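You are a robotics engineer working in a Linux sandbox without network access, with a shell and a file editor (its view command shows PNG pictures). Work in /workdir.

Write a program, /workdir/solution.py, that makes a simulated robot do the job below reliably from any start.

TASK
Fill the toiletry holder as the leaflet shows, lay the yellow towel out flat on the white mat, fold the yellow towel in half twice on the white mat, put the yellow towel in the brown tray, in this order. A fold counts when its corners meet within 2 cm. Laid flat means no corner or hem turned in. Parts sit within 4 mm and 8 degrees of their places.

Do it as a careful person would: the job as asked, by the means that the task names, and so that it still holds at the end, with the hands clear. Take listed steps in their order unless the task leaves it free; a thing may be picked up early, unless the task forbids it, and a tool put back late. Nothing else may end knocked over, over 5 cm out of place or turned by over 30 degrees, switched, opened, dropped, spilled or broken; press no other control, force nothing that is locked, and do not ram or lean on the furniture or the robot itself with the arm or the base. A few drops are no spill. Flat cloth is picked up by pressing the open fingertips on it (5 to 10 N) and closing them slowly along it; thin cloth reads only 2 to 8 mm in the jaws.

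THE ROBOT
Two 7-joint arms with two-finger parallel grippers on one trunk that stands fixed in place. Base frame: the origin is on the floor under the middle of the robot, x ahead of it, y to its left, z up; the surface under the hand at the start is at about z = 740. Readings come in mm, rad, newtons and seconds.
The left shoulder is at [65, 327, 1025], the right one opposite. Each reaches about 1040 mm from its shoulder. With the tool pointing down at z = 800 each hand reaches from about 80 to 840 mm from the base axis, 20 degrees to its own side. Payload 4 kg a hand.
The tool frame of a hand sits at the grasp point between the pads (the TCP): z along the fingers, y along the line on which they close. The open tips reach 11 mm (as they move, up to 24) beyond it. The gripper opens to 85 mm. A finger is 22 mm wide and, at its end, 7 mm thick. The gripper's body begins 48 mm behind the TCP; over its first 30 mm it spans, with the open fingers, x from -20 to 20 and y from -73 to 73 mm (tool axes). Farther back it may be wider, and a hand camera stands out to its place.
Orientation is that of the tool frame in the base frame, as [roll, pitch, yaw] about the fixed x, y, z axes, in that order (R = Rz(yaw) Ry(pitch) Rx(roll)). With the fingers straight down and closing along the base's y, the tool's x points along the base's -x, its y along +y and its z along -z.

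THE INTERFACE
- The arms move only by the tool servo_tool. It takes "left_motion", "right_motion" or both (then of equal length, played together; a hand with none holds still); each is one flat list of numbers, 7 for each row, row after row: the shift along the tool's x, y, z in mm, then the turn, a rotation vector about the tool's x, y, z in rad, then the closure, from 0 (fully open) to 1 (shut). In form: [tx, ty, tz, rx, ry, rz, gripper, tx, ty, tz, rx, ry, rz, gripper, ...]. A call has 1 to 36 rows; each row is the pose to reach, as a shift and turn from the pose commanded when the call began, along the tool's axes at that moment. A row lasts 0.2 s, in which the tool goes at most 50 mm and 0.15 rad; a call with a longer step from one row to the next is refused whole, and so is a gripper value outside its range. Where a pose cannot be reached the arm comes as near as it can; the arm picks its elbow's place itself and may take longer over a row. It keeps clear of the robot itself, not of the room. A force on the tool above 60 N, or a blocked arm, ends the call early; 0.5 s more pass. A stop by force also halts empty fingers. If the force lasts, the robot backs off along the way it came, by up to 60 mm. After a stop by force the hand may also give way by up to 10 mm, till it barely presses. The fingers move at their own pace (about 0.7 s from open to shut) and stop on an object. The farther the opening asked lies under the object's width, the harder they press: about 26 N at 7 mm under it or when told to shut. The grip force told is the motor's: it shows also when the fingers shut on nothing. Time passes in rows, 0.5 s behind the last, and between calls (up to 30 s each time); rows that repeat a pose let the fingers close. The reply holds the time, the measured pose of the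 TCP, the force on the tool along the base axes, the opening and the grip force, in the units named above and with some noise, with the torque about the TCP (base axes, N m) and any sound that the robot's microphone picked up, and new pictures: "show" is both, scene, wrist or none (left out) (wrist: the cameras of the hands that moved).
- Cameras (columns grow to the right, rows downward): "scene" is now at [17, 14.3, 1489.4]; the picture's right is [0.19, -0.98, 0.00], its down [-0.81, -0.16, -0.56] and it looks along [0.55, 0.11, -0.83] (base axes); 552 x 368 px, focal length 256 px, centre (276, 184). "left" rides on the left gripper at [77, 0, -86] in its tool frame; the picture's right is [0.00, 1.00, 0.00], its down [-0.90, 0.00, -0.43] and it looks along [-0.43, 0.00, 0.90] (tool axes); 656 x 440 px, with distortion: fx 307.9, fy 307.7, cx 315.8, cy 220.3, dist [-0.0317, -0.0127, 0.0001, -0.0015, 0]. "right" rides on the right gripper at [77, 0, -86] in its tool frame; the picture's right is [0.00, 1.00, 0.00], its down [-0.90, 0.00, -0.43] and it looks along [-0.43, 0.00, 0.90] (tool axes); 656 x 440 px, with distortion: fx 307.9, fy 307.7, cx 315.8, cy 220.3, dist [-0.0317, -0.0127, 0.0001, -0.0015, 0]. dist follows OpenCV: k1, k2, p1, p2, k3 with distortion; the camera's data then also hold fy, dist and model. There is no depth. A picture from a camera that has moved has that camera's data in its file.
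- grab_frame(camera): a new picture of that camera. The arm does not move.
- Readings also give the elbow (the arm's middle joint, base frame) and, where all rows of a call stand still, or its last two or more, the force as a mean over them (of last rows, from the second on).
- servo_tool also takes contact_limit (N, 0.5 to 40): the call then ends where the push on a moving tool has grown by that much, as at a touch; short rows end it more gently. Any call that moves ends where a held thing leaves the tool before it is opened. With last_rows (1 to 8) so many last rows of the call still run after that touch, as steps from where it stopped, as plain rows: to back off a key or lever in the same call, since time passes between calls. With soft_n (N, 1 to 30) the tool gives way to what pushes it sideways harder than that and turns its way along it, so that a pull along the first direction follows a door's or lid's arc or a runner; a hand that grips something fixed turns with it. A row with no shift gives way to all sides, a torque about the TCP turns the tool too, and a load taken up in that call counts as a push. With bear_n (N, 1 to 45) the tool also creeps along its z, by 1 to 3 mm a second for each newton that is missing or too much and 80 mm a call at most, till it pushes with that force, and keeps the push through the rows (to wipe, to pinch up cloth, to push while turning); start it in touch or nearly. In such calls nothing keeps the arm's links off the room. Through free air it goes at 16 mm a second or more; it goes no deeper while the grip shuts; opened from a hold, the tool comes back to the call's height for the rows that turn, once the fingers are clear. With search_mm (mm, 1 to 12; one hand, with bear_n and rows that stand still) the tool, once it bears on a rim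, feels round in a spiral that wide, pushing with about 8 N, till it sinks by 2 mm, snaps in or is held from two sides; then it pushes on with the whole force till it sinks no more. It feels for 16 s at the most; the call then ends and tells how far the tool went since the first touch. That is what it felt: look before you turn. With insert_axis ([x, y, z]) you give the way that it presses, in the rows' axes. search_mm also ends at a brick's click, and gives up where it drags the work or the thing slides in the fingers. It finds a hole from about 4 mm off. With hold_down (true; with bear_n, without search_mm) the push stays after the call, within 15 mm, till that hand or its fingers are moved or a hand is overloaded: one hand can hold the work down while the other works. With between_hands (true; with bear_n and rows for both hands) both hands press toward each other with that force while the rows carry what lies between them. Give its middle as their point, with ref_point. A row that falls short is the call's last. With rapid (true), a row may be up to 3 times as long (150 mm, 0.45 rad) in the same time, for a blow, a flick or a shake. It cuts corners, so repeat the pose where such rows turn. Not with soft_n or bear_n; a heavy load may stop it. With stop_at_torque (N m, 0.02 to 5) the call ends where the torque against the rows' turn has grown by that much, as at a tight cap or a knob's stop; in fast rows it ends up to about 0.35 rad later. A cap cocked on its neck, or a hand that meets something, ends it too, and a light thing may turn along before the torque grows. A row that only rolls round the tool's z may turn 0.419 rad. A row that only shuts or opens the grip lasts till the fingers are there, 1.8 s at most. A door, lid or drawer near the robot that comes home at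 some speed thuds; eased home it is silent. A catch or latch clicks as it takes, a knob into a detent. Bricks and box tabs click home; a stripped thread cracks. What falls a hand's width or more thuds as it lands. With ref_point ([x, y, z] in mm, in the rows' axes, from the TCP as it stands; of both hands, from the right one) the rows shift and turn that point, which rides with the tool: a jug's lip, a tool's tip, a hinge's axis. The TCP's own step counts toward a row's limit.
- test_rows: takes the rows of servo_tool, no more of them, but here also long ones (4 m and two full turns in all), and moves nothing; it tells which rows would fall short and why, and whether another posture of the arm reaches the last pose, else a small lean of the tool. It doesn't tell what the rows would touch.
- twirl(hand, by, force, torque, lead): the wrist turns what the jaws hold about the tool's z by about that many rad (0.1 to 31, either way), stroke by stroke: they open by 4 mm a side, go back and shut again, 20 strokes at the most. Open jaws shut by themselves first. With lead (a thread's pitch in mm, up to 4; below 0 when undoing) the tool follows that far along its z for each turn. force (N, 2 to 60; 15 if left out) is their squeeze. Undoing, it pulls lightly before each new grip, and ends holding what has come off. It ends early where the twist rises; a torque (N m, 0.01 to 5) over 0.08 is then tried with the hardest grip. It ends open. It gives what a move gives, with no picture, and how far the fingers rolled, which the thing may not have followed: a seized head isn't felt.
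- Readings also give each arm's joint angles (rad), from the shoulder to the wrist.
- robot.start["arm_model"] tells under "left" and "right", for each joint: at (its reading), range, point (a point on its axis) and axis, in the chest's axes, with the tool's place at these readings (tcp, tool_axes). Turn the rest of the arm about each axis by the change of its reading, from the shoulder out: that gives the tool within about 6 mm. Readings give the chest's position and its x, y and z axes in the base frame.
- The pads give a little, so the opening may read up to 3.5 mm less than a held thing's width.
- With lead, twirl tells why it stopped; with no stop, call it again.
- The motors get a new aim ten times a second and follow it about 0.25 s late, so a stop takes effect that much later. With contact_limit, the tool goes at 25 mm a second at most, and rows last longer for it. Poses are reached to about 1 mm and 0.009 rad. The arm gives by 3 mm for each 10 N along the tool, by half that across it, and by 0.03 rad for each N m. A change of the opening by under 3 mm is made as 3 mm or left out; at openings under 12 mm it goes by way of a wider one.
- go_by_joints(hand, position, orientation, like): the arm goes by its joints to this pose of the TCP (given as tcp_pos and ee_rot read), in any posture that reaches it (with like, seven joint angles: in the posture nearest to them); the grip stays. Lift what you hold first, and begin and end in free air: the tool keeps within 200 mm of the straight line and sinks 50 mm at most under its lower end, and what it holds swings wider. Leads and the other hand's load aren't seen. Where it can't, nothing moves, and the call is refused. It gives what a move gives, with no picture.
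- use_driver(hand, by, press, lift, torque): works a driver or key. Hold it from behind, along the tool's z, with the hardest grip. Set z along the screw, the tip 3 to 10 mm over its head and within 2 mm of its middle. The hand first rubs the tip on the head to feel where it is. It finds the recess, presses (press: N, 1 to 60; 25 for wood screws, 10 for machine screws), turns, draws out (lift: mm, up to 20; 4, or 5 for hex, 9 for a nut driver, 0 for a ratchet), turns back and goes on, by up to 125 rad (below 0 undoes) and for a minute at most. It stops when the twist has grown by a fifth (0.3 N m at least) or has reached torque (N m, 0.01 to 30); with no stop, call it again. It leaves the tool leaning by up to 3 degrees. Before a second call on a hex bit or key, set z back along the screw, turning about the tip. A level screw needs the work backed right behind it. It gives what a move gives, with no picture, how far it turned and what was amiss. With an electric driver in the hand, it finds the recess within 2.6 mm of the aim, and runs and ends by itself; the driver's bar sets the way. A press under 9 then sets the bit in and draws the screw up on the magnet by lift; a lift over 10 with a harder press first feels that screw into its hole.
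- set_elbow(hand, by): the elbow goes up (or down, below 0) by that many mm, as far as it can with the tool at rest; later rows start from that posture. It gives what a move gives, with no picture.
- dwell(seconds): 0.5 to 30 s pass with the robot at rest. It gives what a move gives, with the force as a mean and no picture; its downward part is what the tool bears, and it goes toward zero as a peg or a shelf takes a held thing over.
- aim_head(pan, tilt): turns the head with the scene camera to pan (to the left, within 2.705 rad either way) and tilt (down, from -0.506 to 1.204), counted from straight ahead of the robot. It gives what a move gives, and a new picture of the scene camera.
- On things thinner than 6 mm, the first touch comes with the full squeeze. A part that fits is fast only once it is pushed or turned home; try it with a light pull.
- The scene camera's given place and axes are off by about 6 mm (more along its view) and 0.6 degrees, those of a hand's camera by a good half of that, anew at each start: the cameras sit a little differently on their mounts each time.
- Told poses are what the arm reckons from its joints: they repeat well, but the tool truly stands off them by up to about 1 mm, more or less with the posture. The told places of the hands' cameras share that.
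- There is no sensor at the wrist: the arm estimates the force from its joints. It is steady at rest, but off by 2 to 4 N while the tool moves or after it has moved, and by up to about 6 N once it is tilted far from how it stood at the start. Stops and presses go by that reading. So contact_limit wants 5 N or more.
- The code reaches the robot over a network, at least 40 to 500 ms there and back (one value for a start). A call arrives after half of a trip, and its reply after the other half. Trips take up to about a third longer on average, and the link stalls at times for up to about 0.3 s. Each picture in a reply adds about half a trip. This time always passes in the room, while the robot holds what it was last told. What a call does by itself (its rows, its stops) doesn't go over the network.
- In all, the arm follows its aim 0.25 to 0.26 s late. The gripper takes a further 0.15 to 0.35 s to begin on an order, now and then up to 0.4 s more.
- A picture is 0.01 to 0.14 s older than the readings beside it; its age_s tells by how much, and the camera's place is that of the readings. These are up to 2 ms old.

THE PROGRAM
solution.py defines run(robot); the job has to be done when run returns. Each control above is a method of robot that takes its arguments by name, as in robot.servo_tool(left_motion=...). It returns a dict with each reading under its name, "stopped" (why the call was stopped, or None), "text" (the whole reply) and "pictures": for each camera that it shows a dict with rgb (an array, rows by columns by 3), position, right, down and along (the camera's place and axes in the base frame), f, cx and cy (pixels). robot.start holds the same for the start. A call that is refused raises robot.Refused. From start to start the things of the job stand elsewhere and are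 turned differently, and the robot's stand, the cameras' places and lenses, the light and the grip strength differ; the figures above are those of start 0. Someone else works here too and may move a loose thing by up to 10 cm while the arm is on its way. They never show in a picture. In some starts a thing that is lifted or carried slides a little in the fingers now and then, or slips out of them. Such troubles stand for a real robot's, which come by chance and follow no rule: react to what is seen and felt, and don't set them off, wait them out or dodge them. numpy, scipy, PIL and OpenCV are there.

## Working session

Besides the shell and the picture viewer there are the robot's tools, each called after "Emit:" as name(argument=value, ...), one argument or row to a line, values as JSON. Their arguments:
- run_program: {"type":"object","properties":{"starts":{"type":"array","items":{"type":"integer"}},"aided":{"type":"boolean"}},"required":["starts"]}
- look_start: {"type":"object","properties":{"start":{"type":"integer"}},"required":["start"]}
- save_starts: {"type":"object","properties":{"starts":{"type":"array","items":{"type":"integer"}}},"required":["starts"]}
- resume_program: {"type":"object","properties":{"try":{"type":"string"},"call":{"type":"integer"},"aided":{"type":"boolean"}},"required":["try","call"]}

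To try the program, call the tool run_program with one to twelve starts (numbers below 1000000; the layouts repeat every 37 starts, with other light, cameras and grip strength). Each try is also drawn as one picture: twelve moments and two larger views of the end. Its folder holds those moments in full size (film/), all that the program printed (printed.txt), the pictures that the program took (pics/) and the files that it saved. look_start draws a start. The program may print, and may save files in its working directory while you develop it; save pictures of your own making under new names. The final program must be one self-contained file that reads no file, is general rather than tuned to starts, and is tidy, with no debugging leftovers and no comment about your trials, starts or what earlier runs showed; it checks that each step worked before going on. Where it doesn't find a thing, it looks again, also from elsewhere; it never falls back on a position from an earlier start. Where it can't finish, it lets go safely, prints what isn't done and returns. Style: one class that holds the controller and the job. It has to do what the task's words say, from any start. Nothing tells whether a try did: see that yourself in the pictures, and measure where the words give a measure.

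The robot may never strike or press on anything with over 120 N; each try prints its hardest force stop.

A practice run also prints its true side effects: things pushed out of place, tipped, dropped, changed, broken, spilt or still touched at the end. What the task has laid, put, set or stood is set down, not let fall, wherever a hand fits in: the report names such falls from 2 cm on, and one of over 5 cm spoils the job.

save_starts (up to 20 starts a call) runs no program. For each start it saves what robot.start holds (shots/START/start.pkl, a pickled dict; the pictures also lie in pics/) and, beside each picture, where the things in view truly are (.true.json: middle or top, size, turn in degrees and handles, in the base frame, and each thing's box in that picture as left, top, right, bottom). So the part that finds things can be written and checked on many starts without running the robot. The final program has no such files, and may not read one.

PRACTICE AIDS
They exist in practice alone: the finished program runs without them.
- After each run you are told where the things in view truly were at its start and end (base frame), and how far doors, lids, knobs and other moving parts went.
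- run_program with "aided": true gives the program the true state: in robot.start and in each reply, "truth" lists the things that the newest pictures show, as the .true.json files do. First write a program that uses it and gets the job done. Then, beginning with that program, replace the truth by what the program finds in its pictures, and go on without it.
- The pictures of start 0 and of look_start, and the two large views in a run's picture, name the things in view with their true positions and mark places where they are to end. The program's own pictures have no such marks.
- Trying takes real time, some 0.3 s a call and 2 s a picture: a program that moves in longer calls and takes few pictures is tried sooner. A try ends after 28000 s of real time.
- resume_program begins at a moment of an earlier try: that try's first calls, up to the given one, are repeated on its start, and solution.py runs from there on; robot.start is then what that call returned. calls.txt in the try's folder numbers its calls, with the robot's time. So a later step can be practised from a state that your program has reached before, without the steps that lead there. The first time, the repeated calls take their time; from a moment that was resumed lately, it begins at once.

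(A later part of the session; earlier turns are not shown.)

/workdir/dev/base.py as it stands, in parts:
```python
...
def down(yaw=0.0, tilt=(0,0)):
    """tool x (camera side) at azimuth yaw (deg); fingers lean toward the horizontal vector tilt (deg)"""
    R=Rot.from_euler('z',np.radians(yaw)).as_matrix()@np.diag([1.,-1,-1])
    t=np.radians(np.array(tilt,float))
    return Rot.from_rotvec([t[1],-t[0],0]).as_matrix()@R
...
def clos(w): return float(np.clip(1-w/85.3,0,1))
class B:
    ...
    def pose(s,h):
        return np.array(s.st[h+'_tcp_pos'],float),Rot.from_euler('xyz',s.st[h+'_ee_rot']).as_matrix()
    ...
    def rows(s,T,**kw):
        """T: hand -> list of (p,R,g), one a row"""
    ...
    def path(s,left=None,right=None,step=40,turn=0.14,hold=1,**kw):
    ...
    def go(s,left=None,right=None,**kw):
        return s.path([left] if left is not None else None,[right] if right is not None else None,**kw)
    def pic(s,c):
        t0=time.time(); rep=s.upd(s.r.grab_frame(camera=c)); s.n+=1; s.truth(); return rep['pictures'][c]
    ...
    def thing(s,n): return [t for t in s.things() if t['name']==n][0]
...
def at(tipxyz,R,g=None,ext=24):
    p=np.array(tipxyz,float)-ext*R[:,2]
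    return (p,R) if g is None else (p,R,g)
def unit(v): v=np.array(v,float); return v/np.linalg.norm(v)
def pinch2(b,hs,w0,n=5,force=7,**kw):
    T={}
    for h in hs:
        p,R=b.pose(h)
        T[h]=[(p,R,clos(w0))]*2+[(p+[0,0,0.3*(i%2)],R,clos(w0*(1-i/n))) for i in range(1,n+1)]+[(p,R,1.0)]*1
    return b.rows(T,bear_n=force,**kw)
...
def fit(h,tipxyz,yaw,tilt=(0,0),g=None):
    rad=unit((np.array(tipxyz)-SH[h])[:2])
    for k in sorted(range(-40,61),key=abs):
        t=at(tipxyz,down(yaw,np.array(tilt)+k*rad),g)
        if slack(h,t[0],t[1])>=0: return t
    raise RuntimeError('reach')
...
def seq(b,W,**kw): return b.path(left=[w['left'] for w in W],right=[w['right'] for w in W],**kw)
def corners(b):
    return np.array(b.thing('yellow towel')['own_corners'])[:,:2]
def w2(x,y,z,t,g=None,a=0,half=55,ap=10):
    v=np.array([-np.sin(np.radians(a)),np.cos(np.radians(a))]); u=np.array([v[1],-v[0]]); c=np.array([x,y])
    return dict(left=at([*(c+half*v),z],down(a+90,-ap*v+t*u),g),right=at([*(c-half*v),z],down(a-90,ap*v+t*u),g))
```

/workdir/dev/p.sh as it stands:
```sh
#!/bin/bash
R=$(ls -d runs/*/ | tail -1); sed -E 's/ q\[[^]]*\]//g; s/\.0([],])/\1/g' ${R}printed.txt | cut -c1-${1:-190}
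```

View /workdir/dev/a.png

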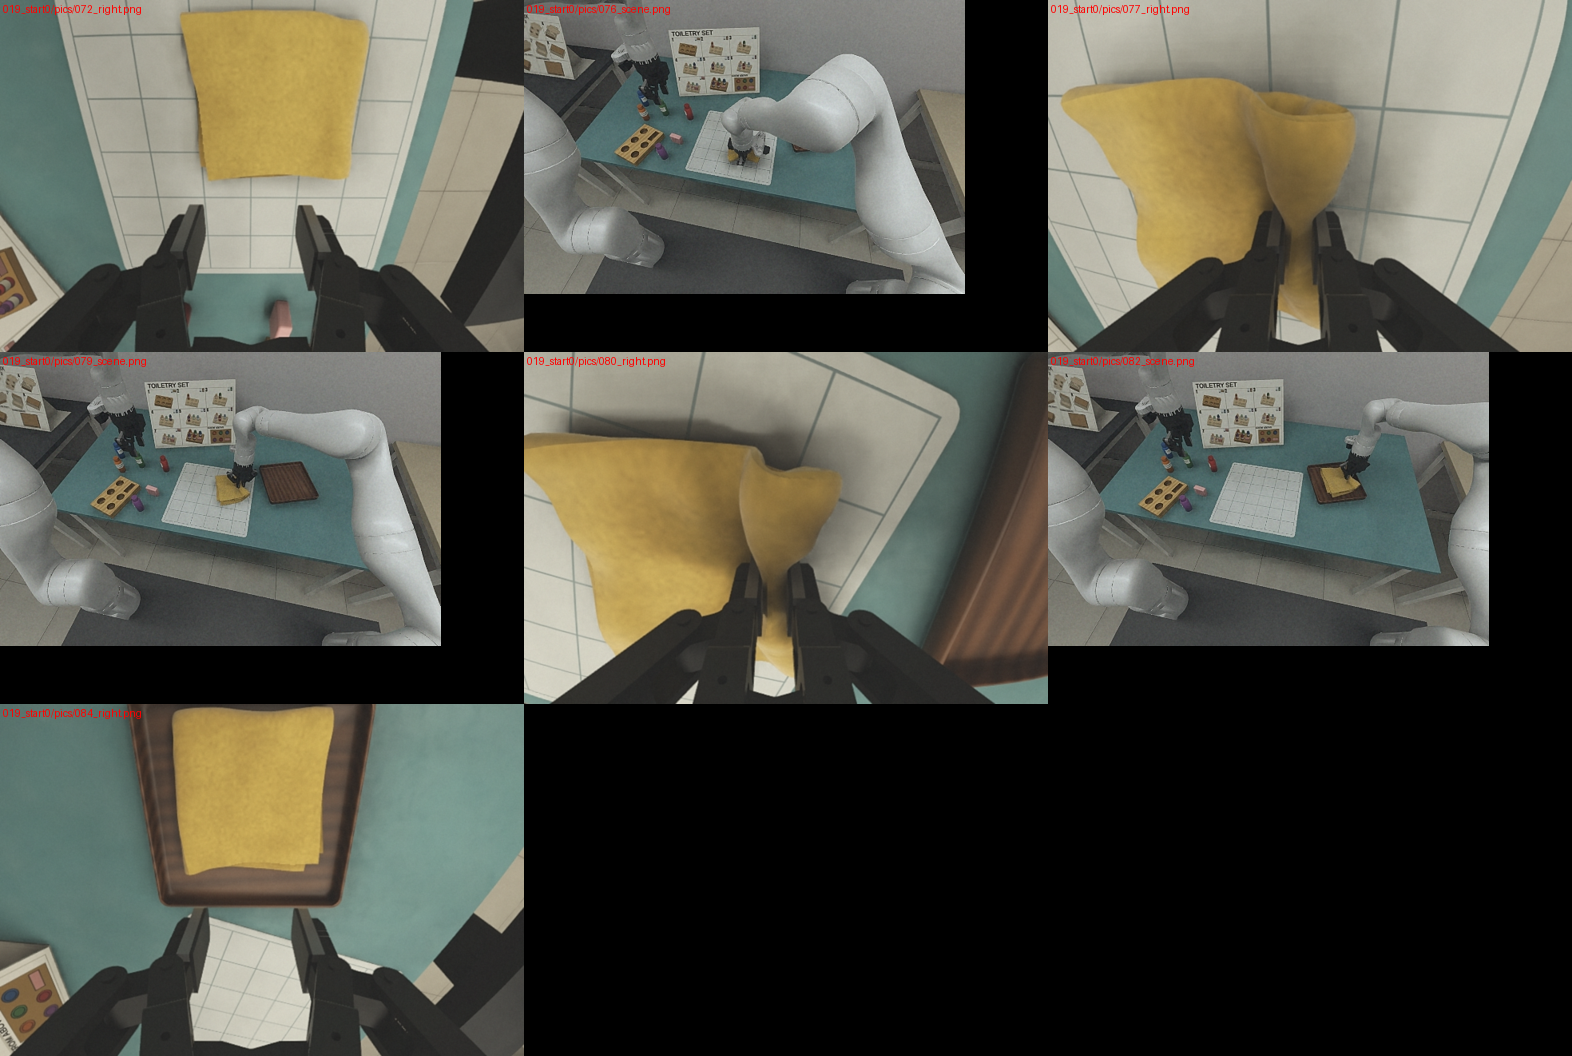

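```bash
cd /workdir; cat >> dev/base.py <<'E'
def rel(b):
    T=b.thing('yellow towel'); C=np.array(T['own_corners'])[:,:2]
    print('   spread',np.round([np.linalg.norm(C[i]-C[j]) for i in range(4) for j in range(i)]))
E
cat > dev/e1.py <<'E'
def fold1(b,W,on,of,drag):
    b.pic('scene')
    C=corners(b)
    N=(C[0]+C[1])/2; F=(C[2]+C[3])/2; u=unit(F-N); a=np.degrees(np.arctan2(u[1],u[0])); v=np.array([-u[1],u[0]])
    N=N+13*u+on*v; F=F-13*u+of*v; L=np.linalg.norm(F-N)
    b.go(left=at([*F,860],down(a,(15,0)),clos(W)),right=at([*N,860],down(a),clos(W)))
    b.go(left=at([*F,746],down(a,(15,0)),clos(W)),right=at([*N,743],down(a),clos(W)),hold=0)
    pinch2(b,['left','right'],W,n=int(W/4.5))
    b.pic('scene')
    def w(y,z,t,g=None,xc=530): return dict(left=at([xc+L/2,y,z],down(0,(15,t)),g),right=at([xc-L/2,y,z],down(0,(0,t)),g))
    y0=40
    seq(b,[w(148,900,0,xc=500),w(y0+135+drag,895,0)],step=30,hold=2)
    b.pic('scene')
    seq(b,[w(y0+125+drag,865,0),w(y0+100,845,5),w(y0+65,810,15),w(y0+25,770,25),w(y0,754,30)],step=20,hold=0)
    seq(b,[w(y0,754,30,clos(24)),w(y0,754,30,clos(24)),w(y0-25,762,30,clos(24)),w(y0-35,800,15,clos(40)),w(y0-10,870,0,clos(40))],hold=0)
    b.go(left=([560,300,950],down(90)),right=([560,100,920],down(-90)))
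    b.pic('right')
def fold2(b,W,off,drag,half=58,ov=70):
    C=corners(b)
    N=(C[0]+C[1])/2; F=(C[2]+C[3])/2; u=unit(F-N); a=np.degrees(np.arctan2(u[1],u[0])); v=np.array([-u[1],u[0]])
    M=(N+F)/2-ov*v+off*u
    seq(b,[w2(*M,830,0,clos(W),a,half),w2(*M,746,0,clos(W),a,half)],hold=0)
    pinch2(b,['left','right'],W,n=14)
    b.pic('scene')
    x0=460; y=M[1]
    w=lambda x,z,t,g=None:w2(x,y,z,t,g,half=half)
    seq(b,[w(M[0],890,0),w(x0+125+drag,890,0)],step=30,hold=2)
    b.pic('scene')
    seq(b,[w(x0+115+drag,860,0),w(x0+90,840,5),w(x0+60,810,15),w(x0+25,775,25),w(x0,760,30)],step=20,hold=0)
    seq(b,[w(x0,760,30,clos(40))]*2+[w(x0-30,770,25,clos(40)),w(x0-30,810,15,clos(50)),w(x0-10,880,0,clos(50))],hold=0)
    b.go(left=([500,400,1000],down(90)),right=([530,M[1]+40,900],down(-90)))
    b.pic('right'); rel(b)
E
cat dev/base.py dev/e1.py > solution.py; cat >> solution.py <<'E'
def run(robot):
    b=B(robot)
    fold1(b,56,7,7,30)
    fold2(b,72,4,30)
E
```

```text
(no output)
```

Emit:
resume_program(
  try="runs/014_start0",
  call=25,
  aided=true,
)

```text
start 0: the program ran to its end; ended at 140 s after 20 calls; force stops 0; side effects: none; picture: runs/020_start0/film.png
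truly, at the start (base frame, mm): toiletry holder middle [435.0, 549.0, 754.0], turned -17.0 degrees; orange hair wash bottle middle [586.0, 602.0, 783.0], turned -42.0 degrees; green hair balm bottle middle [634.0, 525.0, 783.0], turned -119.0 degrees; blue shower gel bottle middle [673.0, 648.0, 783.0], turned 15.0 degrees; purple hand cream bottle middle [402.0, 429.0, 783.0], turned 156.0 degrees; red bath foam bottle middle [633.0, 399.0, 783.0], turned 165.0 degrees; pink soap bar middle [487.0, 404.0, 762.0], turned -100.0 degrees; yellow towel middle [440.0, -202.0, 752.0], its own corners [[359.0, -99.0, 743.0], [433.0, -375.0, 745.0], [514.0, -292.0, 743.0], [450.0, -35.0, 761.0]], 46% lying open; white mat top [530.0, 150.0, 742.0], turned -90.0 degrees; brown tray top [666.0, -171.0, 745.0], turned -71.0 degrees; brown tray middle [666.0, -171.0, 752.0], turned -71.0 degrees
truly, at the end (base frame, mm): toiletry holder middle [435.0, 549.0, 754.0], turned -17.0 degrees; orange hair wash bottle middle [586.0, 602.0, 783.0], turned -42.0 degrees; green hair balm bottle middle [634.0, 525.0, 783.0], turned -119.0 degrees; blue shower gel bottle middle [673.0, 648.0, 783.0], turned 15.0 degrees; purple hand cream bottle middle [402.0, 429.0, 783.0], turned 156.0 degrees; red bath foam bottle middle [633.0, 399.0, 783.0], turned 165.0 degrees; pink soap bar middle [487.0, 404.0, 762.0], turned -100.0 degrees; yellow towel middle [506.0, 89.0, 755.0], its own corners [[559.0, 167.0, 745.0], [585.0, 137.0, 745.0], [596.0, 140.0, 750.0], [579.0, 157.0, 762.0]], 29% lying open; white mat top [530.0, 150.0, 742.0], turned -90.0 degrees; brown tray top [666.0, -171.0, 745.0], turned -71.0 degrees; brown tray middle [666.0, -171.0, 752.0], turned -71.0 degrees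; toiletry leaflet middle [912.0, 329.0, 873.0], turned -74.0 degrees
p[654.8, 28.0, 774.1] q[0.7, 1.3, -0.2, 0.7, 0.7, 1.4, -1.0] F[0.9, 0.4, 1.4] w4.9 gf25.7 | r p[400.6, 28.7, 775.9] q[0.1, 0.9, -0.7, 2.0, 0.4, 0.1, -0.9] F[0.4, -0.1, -1.9] w4.3 gf25.9 None 111.1 20.9
9 rows l p[653.5, 30.1, 893.8] q[0.3, 0.9, -0.4, 1.1, 0.6, 1.0, -0.8] F[1.1, 1.2, -0.6] w40.0 gf0.0 | r p[399.9, 29.2, 893.8] q[0.6, 0.6, -0.3, 1.6, 0.2, 1.0, -1.0] F[1.3, 0.1, -1.6] w40.3 gf0.1 None 113.5 7.2
10 rows l p[559.8, 300.0, 947.9] q[-0.1, 0.5, -0.2, 1.5, 0.1, 1.2, -1.7] F[0.5, -0.4, -0.3] w40.0 gf0.1 | r p[560.4, 99.8, 918.1] q[0.7, 1.0, 0.1, 0.7, -0.1, 1.5, -2.2] F[-0.6, 0.2, -0.6] w40.3 gf0.1 None 116.9 4.8
11    TOWEL [539.0, 96.0, 748.0] [[390.0, 173.0, 753.0], [391.0, 161.0, 746.0], [681.0, 160.0, 746.0], [679.0, 155.0, 755.0]] 0.51 762.0
12 rows l p[538.2, 154.4, 769.7] q[0.1, 0.8, -0.2, 1.7, 0.0, 0.6, -1.8] F[-1.4, -1.1, 1.3] w71.9 gf0.1 | r p[535.5, 31.3, 769.8] q[0.6, 0.9, -0.0, 1.4, -0.2, 0.7, -2.0] F[0.2, -1.4, 0.3] w71.6 gf0.1 None 119.6 4.2
13 rows l p[538.4, 152.9, 771.7] q[0.1, 0.8, -0.2, 1.7, 0.0, 0.6, -1.8] F[-1.5, -0.1, 7.4] w8.4 gf19.2 | r p[537.5, 33.4, 771.3] q[0.6, 0.9, -0.0, 1.4, -0.2, 0.7, -2.0] F[0.5, -0.9, 7.5] w13.9 gf18.0 None 127.6 45.8
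14    TOWEL [541.0, 96.0, 750.0] [[424.0, 175.0, 752.0], [423.0, 163.0, 746.0], [657.0, 161.0, 746.0], [652.0, 156.0, 756.0]] 0.41 780.0
15 rows l p[615.8, 153.8, 910.6] q[0.1, 0.7, -0.2, 1.2, -0.0, 1.1, -1.8] F[-0.4, -4.7, 1.5] w8.1 gf18.4 | r p[612.7, 30.5, 908.9] q[0.5, 0.9, 0.0, 0.9, -0.2, 1.3, -2.0] F[0.0, 2.3, -1.7] w11.3 gf20.8 None 130.8 14.4
16    TOWEL [614.0, 90.0, 840.0] [[598.0, 167.0, 774.0], [605.0, 139.0, 755.0], [633.0, 138.0, 756.0], [635.0, 159.0, 780.0]] 0.11 915.0
17 rows l p[448.6, 154.7, 780.7] q[0.5, 0.7, 0.1, 2.5, -0.1, -0.5, -2.0] F[0.4, -3.0, 2.8] w8.1 gf17.9 | r p[448.4, 30.1, 780.9] q[1.2, 0.8, 0.4, 2.1, -0.1, -0.1, -2.4] F[1.9, 2.9, -0.2] w10.7 gf19.9 None 134.7 15.6
18 rows l p[449.4, 155.3, 903.0] q[0.1, 0.4, -0.3, 1.9, -0.0, 0.8, -1.9] F[0.7, 0.3, 0.5] w49.6 gf0.1 | r p[449.3, 27.8, 903.2] q[0.7, 0.6, 0.0, 1.6, -0.2, 0.9, -2.1] F[0.5, -0.2, -2.3] w49.6 gf0.0 None 137.5 7.8
19 rows l p[500.7, 400.4, 998.3] q[-0.3, 0.4, -0.2, 1.5, 0.1, 1.2, -1.5] F[0.4, 0.3, 0.3] w49.6 gf0.0 | r p[531.1, 131.7, 898.5] q[0.8, 1.0, 0.1, 0.7, -0.1, 1.4, -2.3] F[0.4, -0.1, -0.9] w49.6 gf0.1 None 139.9 2.3
20    TOWEL [506.0, 89.0, 755.0] [[559.0, 167.0, 745.0], [585.0, 137.0, 745.0], [596.0, 140.0, 750.0], [579.0, 157.0, 762.0]] 0.29 781.0
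   spread [40. 46. 11. 22. 21. 24.]
```

```bash
cd /workdir; dev/p.sh | head -16
```

```text
1    TOWEL [498, 148, 745] [[353, 301, 745], [350, 12, 743], [634, 2, 745], [640, 291, 750]] 1.0 754.0
2 rows l p[618.3, 153.9, 883.8] F[0.2, -0.7, 2.1] w54.5 gf0.1 | r p[364.7, 162.5, 882.9] F[0.2, -0.4, -1.2] w56.3 gf0.1 None 96.9 4.1
3 rows l p[618.1, 154.2, 769.2] F[1.9, 0, 1.3] w55.1 gf0.0 | r p[365, 163.3, 767.5] F[0.5, 0.2, -1.7] w56.3 gf0.0 None 99.0 4.9
4 rows l p[620.3, 153, 770] F[1.6, -2.1, 7.1] w9.6 gf25.1 | r p[366.9, 164, 770.4] F[1.1, -1.2, 7.7] w6.4 gf16.0 None 103.7 20.8
5    TOWEL [502, 152, 747] [[356, 290, 746], [349, 38, 744], [640, 24, 745], [647, 265, 748]] 0.89 767.0
6 rows l p[651.7, 205.5, 914.2] F[-0.5, 0.6, 0.5] w4.9 gf25.7 | r p[398.6, 205.2, 912.4] F[2, 0.1, -1.7] w4.3 gf25.4 None 107.0 17.0
7    TOWEL [536, 206, 832] [[387, 216, 761], [394, 209, 760], [673, 220, 766], [673, 225, 777]] 0.11 912.0
8 rows l p[654.8, 28, 774.1] F[0.9, 0.4, 1.4] w4.9 gf25.7 | r p[400.6, 28.7, 775.9] F[0.4, -0.1, -1.9] w4.3 gf25.9 None 111.1 20.9
9 rows l p[653.5, 30.1, 893.8] F[1.1, 1.2, -0.6] w40.0 gf0.0 | r p[399.9, 29.2, 893.8] F[1.3, 0.1, -1.6] w40.3 gf0.1 None 113.5 7.2
10 rows l p[559.8, 300, 947.9] F[0.5, -0.4, -0.3] w40.0 gf0.1 | r p[560.4, 99.8, 918.1] F[-0.6, 0.2, -0.6] w40.3 gf0.1 None 116.9 4.8
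11    TOWEL [539, 96, 748] [[390, 173, 753], [391, 161, 746], [681, 160, 746], [679, 155, 755]] 0.51 762.0
12 rows l p[538.2, 154.4, 769.7] F[-1.4, -1.1, 1.3] w71.9 gf0.1 | r p[535.5, 31.3, 769.8] F[0.2, -1.4, 0.3] w71.6 gf0.1 None 119.6 4.2
13 rows l p[538.4, 152.9, 771.7] F[-1.5, -0.1, 7.4] w8.4 gf19.2 | r p[537.5, 33.4, 771.3] F[0.5, -0.9, 7.5] w13.9 gf18.0 None 127.6 45.8
14    TOWEL [541, 96, 750] [[424, 175, 752], [423, 163, 746], [657, 161, 746], [652, 156, 756]] 0.41 780.0
15 rows l p[615.8, 153.8, 910.6] F[-0.4, -4.7, 1.5] w8.1 gf18.4 | r p[612.7, 30.5, 908.9] F[0, 2.3, -1.7] w11.3 gf20.8 None 130.8 14.4
16    TOWEL [614, 90, 840] [[598, 167, 774], [605, 139, 755], [633, 138, 756], [635, 159, 780]] 0.11 915.0
```

```bash
cd /workdir; cat dev/base.py dev/e1.py > solution.py; cat >> solution.py <<'E'
def trial(b,W,on,of,force,lean=15):
    C=corners(b)
    N=(C[0]+C[1])/2; F=(C[2]+C[3])/2; u=unit(F-N); a=np.degrees(np.arctan2(u[1],u[0])); v=np.array([-u[1],u[0]])
    N=N+16*u+on*v; F=F-16*u+of*v
    b.path(left=[at([*F,775],down(a,lean*u),clos(W)),at([*F,745],down(a,lean*u))],right=[at([*N,775],down(a),clos(W)),at([*N,743],down(a))],hold=0)
    pinch2(b,['left','right'],W,n=int(W/4.5),force=force)
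    b.pic('scene'); D=corners(b)
    g=(D-C)@v
    print('##',W,on,of,force,'near A,B',-g[0].round(),g[1].round(),'far D,C',-g[3].round(),g[2].round(),'w',b.st['right_gripper_width'],b.st['left_gripper_width'],'T',b.st['right_torque'],b.st['left_torque'])
    T={h:[(b.pose(h)[0]+[0,0,0.3*(i%2)],b.pose(h)[1],clos(10+(W-4)*i/6)) for i in range(7)] for h in('left','right')}
    b.rows(T,bear_n=5)
    b.go(left=(b.pose('left')[0]+[0,0,30],),right=(b.pose('right')[0]+[0,0,30],),hold=0)
    b.pic('scene')
def run(robot):
    b=B(robot)
    b.pic('scene')
    b.path(left=[at([600,230,800],down(0),clos(40)),at([600,230,744],down(0))],right=[at([600,40,800],down(0),clos(40)),at([600,40,744],down(0))],hold=0)
    b.rows({h:[b.pose(h)+(clos(40),)]*3+[(b.pose(h)[0]+[4*i,0,0],b.pose(h)[1],clos(40)) for i in range(1,10)] for h in('left','right')},bear_n=5)
    b.go(left=at([636,230,800],down(0)),right=at([636,40,800],down(0)))
    b.go(left=at([660,230,860],down(0)),right=at([420,40,860],down(0)))
    b.pic('scene')
    for p in [(40,0,0,10),(40,6,6,10),(56,6,6,10),(56,-6,-6,10),(72,6,6,10),(40,12,12,10)]: trial(b,*p)
E
```

```text
(no output)
```

Emit:
resume_program(
  try="runs/014_start0",
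  call=25,
  aided=true,
)

```text
start 0: the program ran to its end; ended at 206 s after 42 calls; force stops 0; side effects: none; picture: runs/021_start0/film.png
truly, at the start (base frame, mm): toiletry holder middle [435.0, 549.0, 754.0], turned -17.0 degrees; orange hair wash bottle middle [586.0, 602.0, 783.0], turned -42.0 degrees; green hair balm bottle middle [634.0, 525.0, 783.0], turned -119.0 degrees; blue shower gel bottle middle [673.0, 648.0, 783.0], turned 15.0 degrees; purple hand cream bottle middle [402.0, 429.0, 783.0], turned 156.0 degrees; red bath foam bottle middle [633.0, 399.0, 783.0], turned 165.0 degrees; pink soap bar middle [487.0, 404.0, 762.0], turned -100.0 degrees; yellow towel middle [440.0, -202.0, 752.0], its own corners [[359.0, -99.0, 743.0], [433.0, -375.0, 745.0], [514.0, -292.0, 743.0], [450.0, -35.0, 761.0]], 46% lying open; white mat top [530.0, 150.0, 742.0], turned -90.0 degrees; brown tray top [666.0, -171.0, 745.0], turned -71.0 degrees; brown tray middle [666.0, -171.0, 752.0], turned -71.0 degrees
truly, at the end (base frame, mm): toiletry holder middle [435.0, 549.0, 754.0], turned -17.0 degrees; orange hair wash bottle middle [586.0, 602.0, 783.0], turned -42.0 degrees; green hair balm bottle middle [634.0, 525.0, 783.0], turned -119.0 degrees; blue shower gel bottle middle [673.0, 648.0, 783.0], turned 15.0 degrees; purple hand cream bottle middle [402.0, 429.0, 783.0], turned 156.0 degrees; red bath foam bottle middle [633.0, 399.0, 783.0], turned 165.0 degrees; pink soap bar middle [487.0, 404.0, 762.0], turned -100.0 degrees; yellow towel middle [535.0, 160.0, 747.0], its own corners [[389.0, 306.0, 745.0], [384.0, 40.0, 745.0], [672.0, 25.0, 745.0], [677.0, 287.0, 748.0]], 94% lying open; white mat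 top [530.0, 150.0, 742.0], turned -90.0 degrees; brown tray top [666.0, -171.0, 745.0], turned -71.0 degrees; toiletry leaflet middle [912.0, 329.0, 873.0], turned -74.0 degrees; brown tray middle [666.0, -171.0, 752.0], turned -71.0 degrees
745.0], [678.0, 286.0, 748.0]] 0.98 759.0
31 rows l p[652.2, 157.4, 768.0] q[0.1, 0.9, -0.3, 1.5, 0.6, 0.6, -0.7] F[0.5, 0.4, -0.3] w71.9 gf0.0 | r p[406.0, 169.7, 767.1] q[0.8, 1.0, -0.4, 1.2, 0.4, 1.0, -1.3] F[-0.2, -0.2, -0.5] w71.6 gf0.1 None 174.0 3.1
32 rows l p[656.5, 156.8, 769.0] q[0.1, 0.9, -0.3, 1.5, 0.6, 0.6, -0.7] F[0.1, 0.9, 10.5] w6.7 gf17.6 | r p[408.7, 171.9, 769.8] q[0.8, 1.0, -0.4, 1.2, 0.4, 1.0, -1.2] F[2.3, 0.3, 9.9] w8.1 gf14.1 None 185.2 41.8
33    TOWEL [539.0, 157.0, 748.0] [[392.0, 280.0, 746.0], [389.0, 56.0, 745.0], [677.0, 40.0, 745.0], [685.0, 254.0, 749.0]] 0.8 776.0
## 72 6 6 10 near A,B 26.0 34.0 far D,C 32.0 27.0 w 8.1 6.7 T [0.03, -0.03, -0.01] [0.06, 0.07, -0.13]
34 rows l p[654.3, 157.1, 760.9] q[0.1, 0.9, -0.3, 1.5, 0.6, 0.6, -0.7] F[-0.4, -1.9, 1.0] w78.0 gf0.6 | r p[406.2, 169.3, 761.0] q[0.8, 1.0, -0.4, 1.2, 0.4, 1.0, -1.3] F[0.7, 1.9, 0.3] w78.3 gf0.4 None 188.7 9.4
35 rows l p[653.5, 157.3, 790.1] q[0.1, 0.9, -0.3, 1.5, 0.6, 0.6, -0.7] F[0.6, 0.3, 1.5] w78.0 gf0.0 | r p[406.2, 169.3, 791.5] q[0.8, 1.0, -0.4, 1.2, 0.4, 1.0, -1.2] F[0.6, 1.2, -1.1] w78.3 gf0.1 None 189.7 1.8
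36    TOWEL [536.0, 156.0, 746.0] [[394.0, 308.0, 745.0], [389.0, 26.0, 745.0], [669.0, 13.0, 745.0], [678.0, 287.0, 748.0]] 0.96 760.0
37 rows l p[652.4, 163.1, 769.2] q[0.1, 0.9, -0.3, 1.5, 0.6, 0.6, -0.7] F[2.1, -0.4, 4.0] w40.0 gf0.6 | r p[408.7, 178.3, 768.3] q[0.8, 1.0, -0.4, 1.2, 0.4, 1.0, -1.2] F[0.7, 1.4, 2.4] w40.3 gf0.3 None 191.7 3.2
38 rows l p[654.9, 162.9, 770.4] q[0.1, 0.9, -0.3, 1.5, 0.6, 0.6, -0.7] F[0.0, 1.0, 11.7] w7.5 gf24.5 | r p[410.7, 179.8, 769.4] q[0.8, 1.0, -0.3, 1.1, 0.4, 1.0, -1.2] F[1.5, -0.2, 10.6] w8.4 gf13.8 None 200.3 39.7
39    TOWEL [537.0, 159.0, 747.0] [[389.0, 290.0, 746.0], [383.0, 50.0, 745.0], [673.0, 30.0, 745.0], [682.0, 268.0, 748.0]] 0.88 768.0
## 40 12 12 10 near A,B 18.0 24.0 far D,C 19.0 17.0 w 8.4 7.5 T [-0.07, -0.2, 0.06] [0.05, 0.08, -0.23]
40 rows l p[652.8, 162.9, 768.0] q[0.1, 0.9, -0.3, 1.5, 0.6, 0.6, -0.7] F[1.4, -1.7, 4.4] w46.4 gf0.2 | r p[408.4, 178.6, 767.0] q[0.8, 1.0, -0.3, 1.1, 0.4, 1.0, -1.2] F[-0.2, -0.4, 5.1] w46.1 gf0.1 None 204.2 14.7
41 rows l p[652.5, 163.3, 795.9] q[0.1, 0.9, -0.3, 1.5, 0.6, 0.6, -0.7] F[0.5, -1.1, 0.6] w46.4 gf0.1 | r p[408.2, 178.0, 794.0] q[0.8, 1.0, -0.4, 1.1, 0.3, 1.1, -1.2] F[0.4, 0.8, -1.7] w46.1 gf0.1 None 205.2 3.6
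42    TOWEL [535.0, 160.0, 747.0] [[389.0, 306.0, 745.0], [384.0, 40.0, 745.0], [672.0, 25.0, 745.0], [677.0, 287.0, 748.0]] 0.94 761.0
```

```bash
cd /workdir; dev/p.sh | grep -E "##|TOWEL|>"
```

```text
1    TOWEL [498, 148, 745] [[353, 301, 745], [350, 12, 743], [634, 2, 745], [640, 291, 750]] 1.0 754.0
6    TOWEL [532, 148, 745] [[382, 299, 745], [380, 11, 745], [670, 2, 745], [674, 291, 750]] 1.0 750.0
9    TOWEL [535, 149, 746] [[385, 287, 746], [382, 31, 745], [673, 17, 745], [679, 272, 749]] 0.92 762.0
## 40 0 0 10 near A,B 12.0 20.0 far D,C 19.0 15.0 w 4.1 6.7 T [-0.16, -0.25, 0.13] [-0.06, 0, -0.06]
12    TOWEL [534, 149, 745] [[386, 299, 745], [385, 15, 745], [672, 9, 745], [676, 286, 748]] 0.99 752.0
15    TOWEL [536, 152, 746] [[387, 290, 746], [384, 32, 745], [675, 21, 745], [680, 272, 749]] 0.92 758.0
## 40 6 6 10 near A,B 9.0 17.0 far D,C 14.0 12.0 w 6.4 6.4 T [-0.35, 0.02, 0.04] [-0.03, 0.08, -0.27]
18    TOWEL [535, 153, 745] [[391, 304, 745], [386, 21, 745], [672, 12, 745], [678, 286, 748]] 0.99 754.0
21    TOWEL [538, 157, 747] [[393, 293, 746], [385, 53, 745], [673, 28, 745], [684, 264, 748]] 0.86 769.0
## 56 6 6 10 near A,B 11.0 32.0 far D,C 22.0 16.0 w 8.7 8.4 T [-0.29, -0.26, 0.03] [0.02, 0.06, -0.08]
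24    TOWEL [536, 156, 746] [[391, 307, 745], [387, 27, 745], [670, 14, 745], [681, 285, 748]] 0.96 759.0
27    TOWEL [539, 155, 747] [[392, 287, 746], [388, 50, 745], [676, 35, 745], [685, 262, 750]] 0.84 770.0
## 56 -6 -6 10 near A,B 20.0 23.0 far D,C 23.0 21.0 w 8.1 6.4 T [0.02, -0.06, 0.19] [-0.14, -0.02, -0.16]
30    TOWEL [536, 154, 746] [[392, 306, 745], [389, 22, 745], [671, 13, 745], [678, 286, 748]] 0.98 759.0
33    TOWEL [539, 157, 748] [[392, 280, 746], [389, 56, 745], [677, 40, 745], [685, 254, 749]] 0.8 776.0
## 72 6 6 10 near A,B 26.0 34.0 far D,C 32.0 27.0 w 8.1 6.7 T [0.03, -0.03, -0.01] [0.06, 0.07, -0.13]
36    TOWEL [536, 156, 746] [[394, 308, 745], [389, 26, 745], [669, 13, 745], [678, 287, 748]] 0.96 760.0
39    TOWEL [537, 159, 747] [[389, 290, 746], [383, 50, 745], [673, 30, 745], [682, 268, 748]] 0.88 768.0
## 40 12 12 10 near A,B 18.0 24.0 far D,C 19.0 17.0 w 8.4 7.5 T [-0.07, -0.2, 0.06] [0.05, 0.08, -0.23]
42    TOWEL [535, 160, 747] [[389, 306, 745], [384, 40, 745], [672, 25, 745], [677, 287, 748]] 0.94 761.0
```

```bash
cd /workdir; cat > dev/e1.py <<'E'
def fold1(b,W,on,of,drag):
    b.pic('scene')
    C=corners(b)
    N=(C[0]+C[1])/2; F=(C[2]+C[3])/2; u=unit(F-N); a=np.degrees(np.arctan2(u[1],u[0])); v=np.array([-u[1],u[0]])
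    N=N+18*u+on*v; F=F-14*u+of*v; L=np.linalg.norm(F-N)
    b.path(left=[at([*F,800],down(a,15*u),clos(W)),at([*F,746],down(a,15*u))],right=[at([*N,800],down(a,15*u),clos(W)),at([*N,746],down(a,15*u))],hold=0)
    pinch2(b,['left','right'],W,n=int(W/4.5),force=10)
    b.pic('scene'); g=(corners(b)-C)@v
    print('## near A,B',-g[0].round(),g[1].round(),'far D,C',-g[3].round(),g[2].round())
    def w(y,z,t,g=None,xc=530): return dict(left=at([xc+L/2,y,z],down(0,(15,t)),g),right=at([xc-L/2,y,z],down(0,(15,t)),g))
    y0=40
    seq(b,[w(148,900,0),w(y0+135+drag,895,0)],step=30,hold=2)
    b.pic('scene')
    seq(b,[w(y0+125+drag,865,0),w(y0+100,845,5),w(y0+65,810,15),w(y0+25,770,25),w(y0,754,30)],step=20,hold=0)
    seq(b,[w(y0,754,30,clos(24)),w(y0,754,30,clos(24)),w(y0-25,762,30,clos(24)),w(y0-35,800,15,clos(40)),w(y0-10,870,0,clos(40))],hold=0)
    b.go(left=([560,300,950],down(90)),right=([560,100,920],down(-90)))
    b.pic('right')
def fold2(b,W,off,drag,half=52,ov=73,ap=13):
    C=corners(b)
    N=(C[0]+C[1])/2; F=(C[2]+C[3])/2; u=unit(F-N); a=np.degrees(np.arctan2(u[1],u[0])); v=np.array([-u[1],u[0]])
    M=(N+F)/2-ov*v+off*u
    seq(b,[w2(*M,830,0,clos(W),a,half,ap),w2(*M,744,0,clos(W),a,half,ap)],hold=0)
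    pinch2(b,['left','right'],W,n=16,force=10)
    b.pic('scene'); g=(corners(b)-C)@u
    print('## A,D',g[0].round(),-g[3].round(),'B,C',g[1].round(),-g[2].round())
    x0=460; y=M[1]
    w=lambda x,z,t,g=None:w2(x,y,z,t,g,0,half,ap)
    seq(b,[w(M[0],890,0),w(x0+125+drag,890,0)],step=30,hold=2)
    b.pic('scene')
    seq(b,[w(x0+115+drag,860,0),w(x0+90,840,5),w(x0+60,810,15),w(x0+25,775,25),w(x0,760,30)],step=20,hold=0)
    seq(b,[w(x0,760,30,clos(40))]*2+[w(x0-30,770,25,clos(40)),w(x0-30,810,15,clos(50)),w(x0-10,880,0,clos(50))],hold=0)
    b.go(left=([500,400,1000],down(90)),right=([530,M[1]+40,900],down(-90)))
    b.pic('right'); rel(b)
E
cat dev/base.py dev/e1.py > solution.py; cat >> solution.py <<'E'
def run(robot):
    b=B(robot)
    fold1(b,50,7,6,30)
    fold2(b,80,4,30)
E
```

```text
(no output)
```

Emit:
resume_program(
  try="runs/021_start0",
  call=31,
  aided=true,
)

```text
start 0: the program ran to its end; ended at 151 s after 19 calls; force stops 0; side effects: none; picture: runs/022_start0/film.png
truly, at the start (base frame, mm): toiletry holder middle [435.0, 549.0, 754.0], turned -17.0 degrees; orange hair wash bottle middle [586.0, 602.0, 783.0], turned -42.0 degrees; green hair balm bottle middle [634.0, 525.0, 783.0], turned -119.0 degrees; blue shower gel bottle middle [673.0, 648.0, 783.0], turned 15.0 degrees; purple hand cream bottle middle [402.0, 429.0, 783.0], turned 156.0 degrees; red bath foam bottle middle [633.0, 399.0, 783.0], turned 165.0 degrees; pink soap bar middle [487.0, 404.0, 762.0], turned -100.0 degrees; yellow towel middle [440.0, -202.0, 752.0], its own corners [[359.0, -99.0, 743.0], [433.0, -375.0, 745.0], [514.0, -292.0, 743.0], [450.0, -35.0, 761.0]], 46% lying open; white mat top [530.0, 150.0, 742.0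], turned -90.0 degrees; brown tray top [666.0, -171.0, 745.0], turned -71.0 degrees; brown tray middle [666.0, -171.0, 752.0], turned -71.0 degrees
truly, at the end (base frame, mm): toiletry holder middle [435.0, 549.0, 754.0], turned -17.0 degrees; orange hair wash bottle middle [586.0, 602.0, 783.0], turned -42.0 degrees; green hair balm bottle middle [634.0, 525.0, 783.0], turned -119.0 degrees; blue shower gel bottle middle [673.0, 648.0, 783.0], turned 15.0 degrees; purple hand cream bottle middle [402.0, 429.0, 783.0], turned 156.0 degrees; red bath foam bottle middle [633.0, 399.0, 783.0], turned 165.0 degrees; pink soap bar middle [487.0, 404.0, 762.0], turned -100.0 degrees; yellow towel middle [501.0, 101.0, 755.0], its own corners [[556.0, 167.0, 745.0], [583.0, 148.0, 746.0], [571.0, 177.0, 749.0], [567.0, 168.0, 765.0]], 29% lying open; white mat top [530.0, 150.0, 742.0], turned -90.0 degrees; brown tray top [666.0, -171.0, 745.0], turned -71.0 degrees; brown tray middle [666.0, -171.0, 752.0], turned -71.0 degrees; toiletry leaflet middle [912.0, 329.0, 873.0], turned -74.0 degrees
 0.7, 1.4, -0.9] F[1.1, 0.8, 0.7] w9.3 gf24.6 | r p[395.2, 28.0, 774.2] q[0.8, 0.7, 0.2, 2.3, 0.7, -0.5, -1.5] F[1.1, -0.7, -0.8] w4.1 gf19.9 None 120.7 18.3
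8 rows l p[654.2, 28.7, 892.4] q[0.3, 0.9, -0.4, 1.1, 0.5, 1.0, -0.8] F[0.0, -0.2, 1.7] w40.3 gf0.0 | r p[394.0, 29.0, 894.0] q[0.7, 0.5, -0.4, 1.8, 0.6, 0.8, -1.4] F[1.9, 0.1, -1.7] w40.0 gf0.0 None 124.3 7.1
9 rows l p[561.5, 301.3, 950.4] q[-0.0, 0.5, -0.1, 1.4, 0.1, 1.2, -1.7] F[0.2, -1.5, 1.6] w40.3 gf0.0 | r p[559.7, 101.2, 920.6] q[0.7, 1.0, -0.1, 0.7, 0.1, 1.5, -2.3] F[0.3, -0.1, -1.3] w40.0 gf0.1 None 128.4 4.4
10    TOWEL [536.0, 99.0, 748.0] [[386.0, 174.0, 751.0], [387.0, 166.0, 745.0], [679.0, 165.0, 745.0], [679.0, 155.0, 756.0]] 0.53 760.0
11 rows l p[535.6, 149.2, 766.6] q[0.1, 0.8, -0.2, 1.7, -0.1, 0.6, -1.7] F[-0.2, -0.3, -0.6] w80.0 gf0.0 | r p[532.3, 33.9, 766.9] q[0.4, 0.9, -0.2, 1.4, -0.0, 0.7, -2.1] F[-0.3, -0.5, -1.3] w80.0 gf0.0 None 131.2 3.5
12 rows l p[539.5, 148.0, 772.1] q[0.1, 0.8, -0.2, 1.7, -0.1, 0.6, -1.7] F[1.6, -2.4, 11.0] w12.8 gf23.0 | r p[533.9, 37.7, 770.8] q[0.4, 0.9, -0.2, 1.4, -0.0, 0.7, -2.1] F[-1.1, 0.1, 10.7] w13.3 gf23.9 None 136.7 26.9
13    TOWEL [537.0, 100.0, 750.0] [[428.0, 180.0, 750.0], [420.0, 169.0, 745.0], [646.0, 167.0, 745.0], [646.0, 156.0, 756.0]] 0.4 778.0
## A,D 42.0 33.0 B,C 33.0 33.0
14 rows l p[613.0, 147.6, 904.9] q[0.1, 0.7, -0.2, 1.3, -0.1, 1.1, -1.8] F[1.2, -3.5, -0.4] w11.9 gf20.5 | r p[614.0, 34.5, 905.6] q[0.4, 0.9, -0.2, 0.9, -0.0, 1.2, -2.1] F[-0.6, 4.0, -0.9] w12.5 gf21.8 None 139.8 17.9
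15    TOWEL [611.0, 98.0, 839.0] [[589.0, 166.0, 770.0], [593.0, 145.0, 750.0], [611.0, 175.0, 778.0], [622.0, 165.0, 786.0]] 0.12 910.0
16 rows l p[448.8, 150.0, 782.2] q[0.4, 0.7, -0.1, 2.5, -0.2, -0.6, -1.8] F[1.2, -6.9, 1.5] w11.6 gf20.3 | r p[449.6, 35.3, 781.4] q[1.2, 0.8, 0.4, 2.1, -0.0, -0.2, -2.5] F[1.8, 4.3, -1.8] w11.9 gf21.5 None 143.8 24.2
17 rows l p[449.9, 151.1, 902.6] q[0.1, 0.4, -0.3, 1.9, -0.1, 0.8, -1.8] F[0.0, -0.8, 0.9] w49.6 gf0.1 | r p[449.0, 33.4, 901.2] q[0.5, 0.6, -0.2, 1.6, -0.1, 0.8, -2.2] F[0.3, 0.3, -1.7] w49.9 gf0.1 None 147.2 9.3
18 rows l p[499.3, 400.3, 999.4] q[-0.2, 0.4, -0.1, 1.6, 0.0, 1.2, -1.4] F[0.9, -0.7, 0.8] w49.6 gf0.0 | r p[530.2, 130.9, 900.9] q[0.8, 1.0, -0.0, 0.8, 0.0, 1.4, -2.4] F[0.3, 0.3, -2.0] w49.9 gf0.1 None 150.3 2.5
19    TOWEL [501.0, 101.0, 755.0] [[556.0, 167.0, 745.0], [583.0, 148.0, 746.0], [571.0, 177.0, 749.0], [567.0, 168.0, 765.0]] 0.29 776.0
   spread [33. 18. 31. 11. 26. 10.]
```

```bash
cd /workdir; dev/p.sh | grep -E "##|TOWEL|>|gf[12]"
```

```text
1    TOWEL [532, 148, 745] [[382, 299, 745], [380, 11, 745], [670, 2, 745], [674, 291, 750]] 1.0 750.0
    > stopped in row 11 (right hand): the held thing left the tool; the commanded pose is now the measured one
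4    TOWEL [537, 151, 746] [[389, 289, 746], [384, 33, 745], [675, 21, 745], [682, 271, 749]] 0.92 765.0
## near A,B 10.0 22.0 far D,C 20.0 19.0
5 rows l p[653.3, 205.8, 916.5] F[0.8, -0.2, 0.5] w9.3 gf24.8 | r p[394.5, 205, 916.8] F[0.7, -0.6, -0.9] w4.1 gf20.4 None 116.5 7.9
6    TOWEL [535, 208, 832] [[386, 222, 762], [392, 214, 764], [675, 222, 766], [676, 228, 780]] 0.12 913.0
7 rows l p[653.5, 28.1, 774.1] F[1.1, 0.8, 0.7] w9.3 gf24.6 | r p[395.2, 28, 774.2] F[1.1, -0.7, -0.8] w4.1 gf19.9 None 120.7 18.3
10    TOWEL [536, 99, 748] [[386, 174, 751], [387, 166, 745], [679, 165, 745], [679, 155, 756]] 0.53 760.0
12 rows l p[539.5, 148, 772.1] F[1.6, -2.4, 11] w12.8 gf23.0 | r p[533.9, 37.7, 770.8] F[-1.1, 0.1, 10.7] w13.3 gf23.9 None 136.7 26.9
13    TOWEL [537, 100, 750] [[428, 180, 750], [420, 169, 745], [646, 167, 745], [646, 156, 756]] 0.4 778.0
## A,D 42.0 33.0 B,C 33.0 33.0
14 rows l p[613, 147.6, 904.9] F[1.2, -3.5, -0.4] w11.9 gf20.5 | r p[614, 34.5, 905.6] F[-0.6, 4, -0.9] w12.5 gf21.8 None 139.8 17.9
15    TOWEL [611, 98, 839] [[589, 166, 770], [593, 145, 750], [611, 175, 778], [622, 165, 786]] 0.12 910.0
16 rows l p[448.8, 150, 782.2] F[1.2, -6.9, 1.5] w11.6 gf20.3 | r p[449.6, 35.3, 781.4] F[1.8, 4.3, -1.8] w11.9 gf21.5 None 143.8 24.2
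19    TOWEL [501, 101, 755] [[556, 167, 745], [583, 148, 746], [571, 177, 749], [567, 168, 765]] 0.29 776.0
```

```bash
cd /workdir; cat > dev/e2.py <<'E'
def perp(v): return np.array([-v[1],v[0]])
def az(v): return np.degrees(np.arctan2(v[1],v[0]))
def zig(b,H,d,W,tgt,low,zt,lean,yaw,ins=26,peak=5):
    """H: hand->held corner xy + side inset vector; d: unit from held hem inward; tgt: hem centre goal; low(): hand->lower corner"""
    a=az(d)
    def pose(h,p,z,g=None,t=0,dd=None):
        dd=d if dd is None else dd
        return fit(h,[*p,z],az(dd)+yaw[h],lean[h]+t*dd,g)
    P={h:c+s+ins*d for h,(c,s) in H.items()}
    b.path(**{h:[pose(h,P[h],810,clos(W)),pose(h,P[h],zt-1)] for h in H},hold=0)
    C=corners(b)
    pinch2(b,['left','right'],W,n=int(W/4.5),force=9)
    b.pic('scene'); print('## gather',((corners(b)-C)@d).round())
    M=(P['left']+P['right'])/2; off={h:P[h]-M for h in H}
    def go(L,c,**kw): return b.path(**{h:[pose(h,c[h]+s*d,z,*r) for s,z,*r in L] for h in H},**kw)
    Lc=290-ins-W*0.3
    c={h:tgt+off[h] for h in H}
    go([(40,850),(60,950),(20,760+Lc),(-35,760+Lc)],c,step=30,hold=3)
    b.pic('scene')
    go([(-10,725+Lc),(35,700+Lc),(110,745+Lc-115)],c,step=20,hold=1)
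    b.pic('scene'); b.pic('right')
    c={h:low(h)+H[h][1] for h in H}
    top=Lc-145
    zz=zt+(zt-742)
    go([(145+peak,zz+top+2),(105,zz+top-35),(ins+25,zz+25),(ins+W/2-14,zz+12),(ins+W/2-3,zz)],c,step=15,hold=0)
    b.pic('scene')
    n=8
    b.rows({h:[pose(h,c[h]+(ins+W/2-3)*d,zz,1.0)]*2+[pose(h,c[h]+(ins+W/2-3-(W+4)/2*i/n)*d,zz,clos(8+(W-2)*i/n)) for i in range(n+1)] for h in H},bear_n=5)
    b.pic('scene')
    go([(ins-5,790),(ins,900)],c,hold=0)
    b.pic('right'); rel(b)
def zig1(b):
    b.pic('scene'); C=corners(b)
    u=unit(C[2]-C[1]); d=perp(u); X=np.array([15.,0])
    b.go(left=([420,100,860],down(0,X)),right=([660,20,860],down(0,X)))
    zig(b,dict(left=(C[1],18*u),right=(C[2],-9*u)),d,40,np.array([530,0.]),lambda h:corners(b)[0 if h=='left' else 3],746,dict(left=X,right=X),dict(left=-90,right=-90))
E
cat dev/base.py dev/e2.py > solution.py; cat >> solution.py <<'E'
def run(robot):
    b=B(robot)
    b.go(left=([560,330,900],down(0)),right=([560,-50,900],down(0)))
    b.go(left=([420,250,900],down(0)),right=([660,-20,900],down(0)))
    zig1(b)
E
```

```text
(no output)
```

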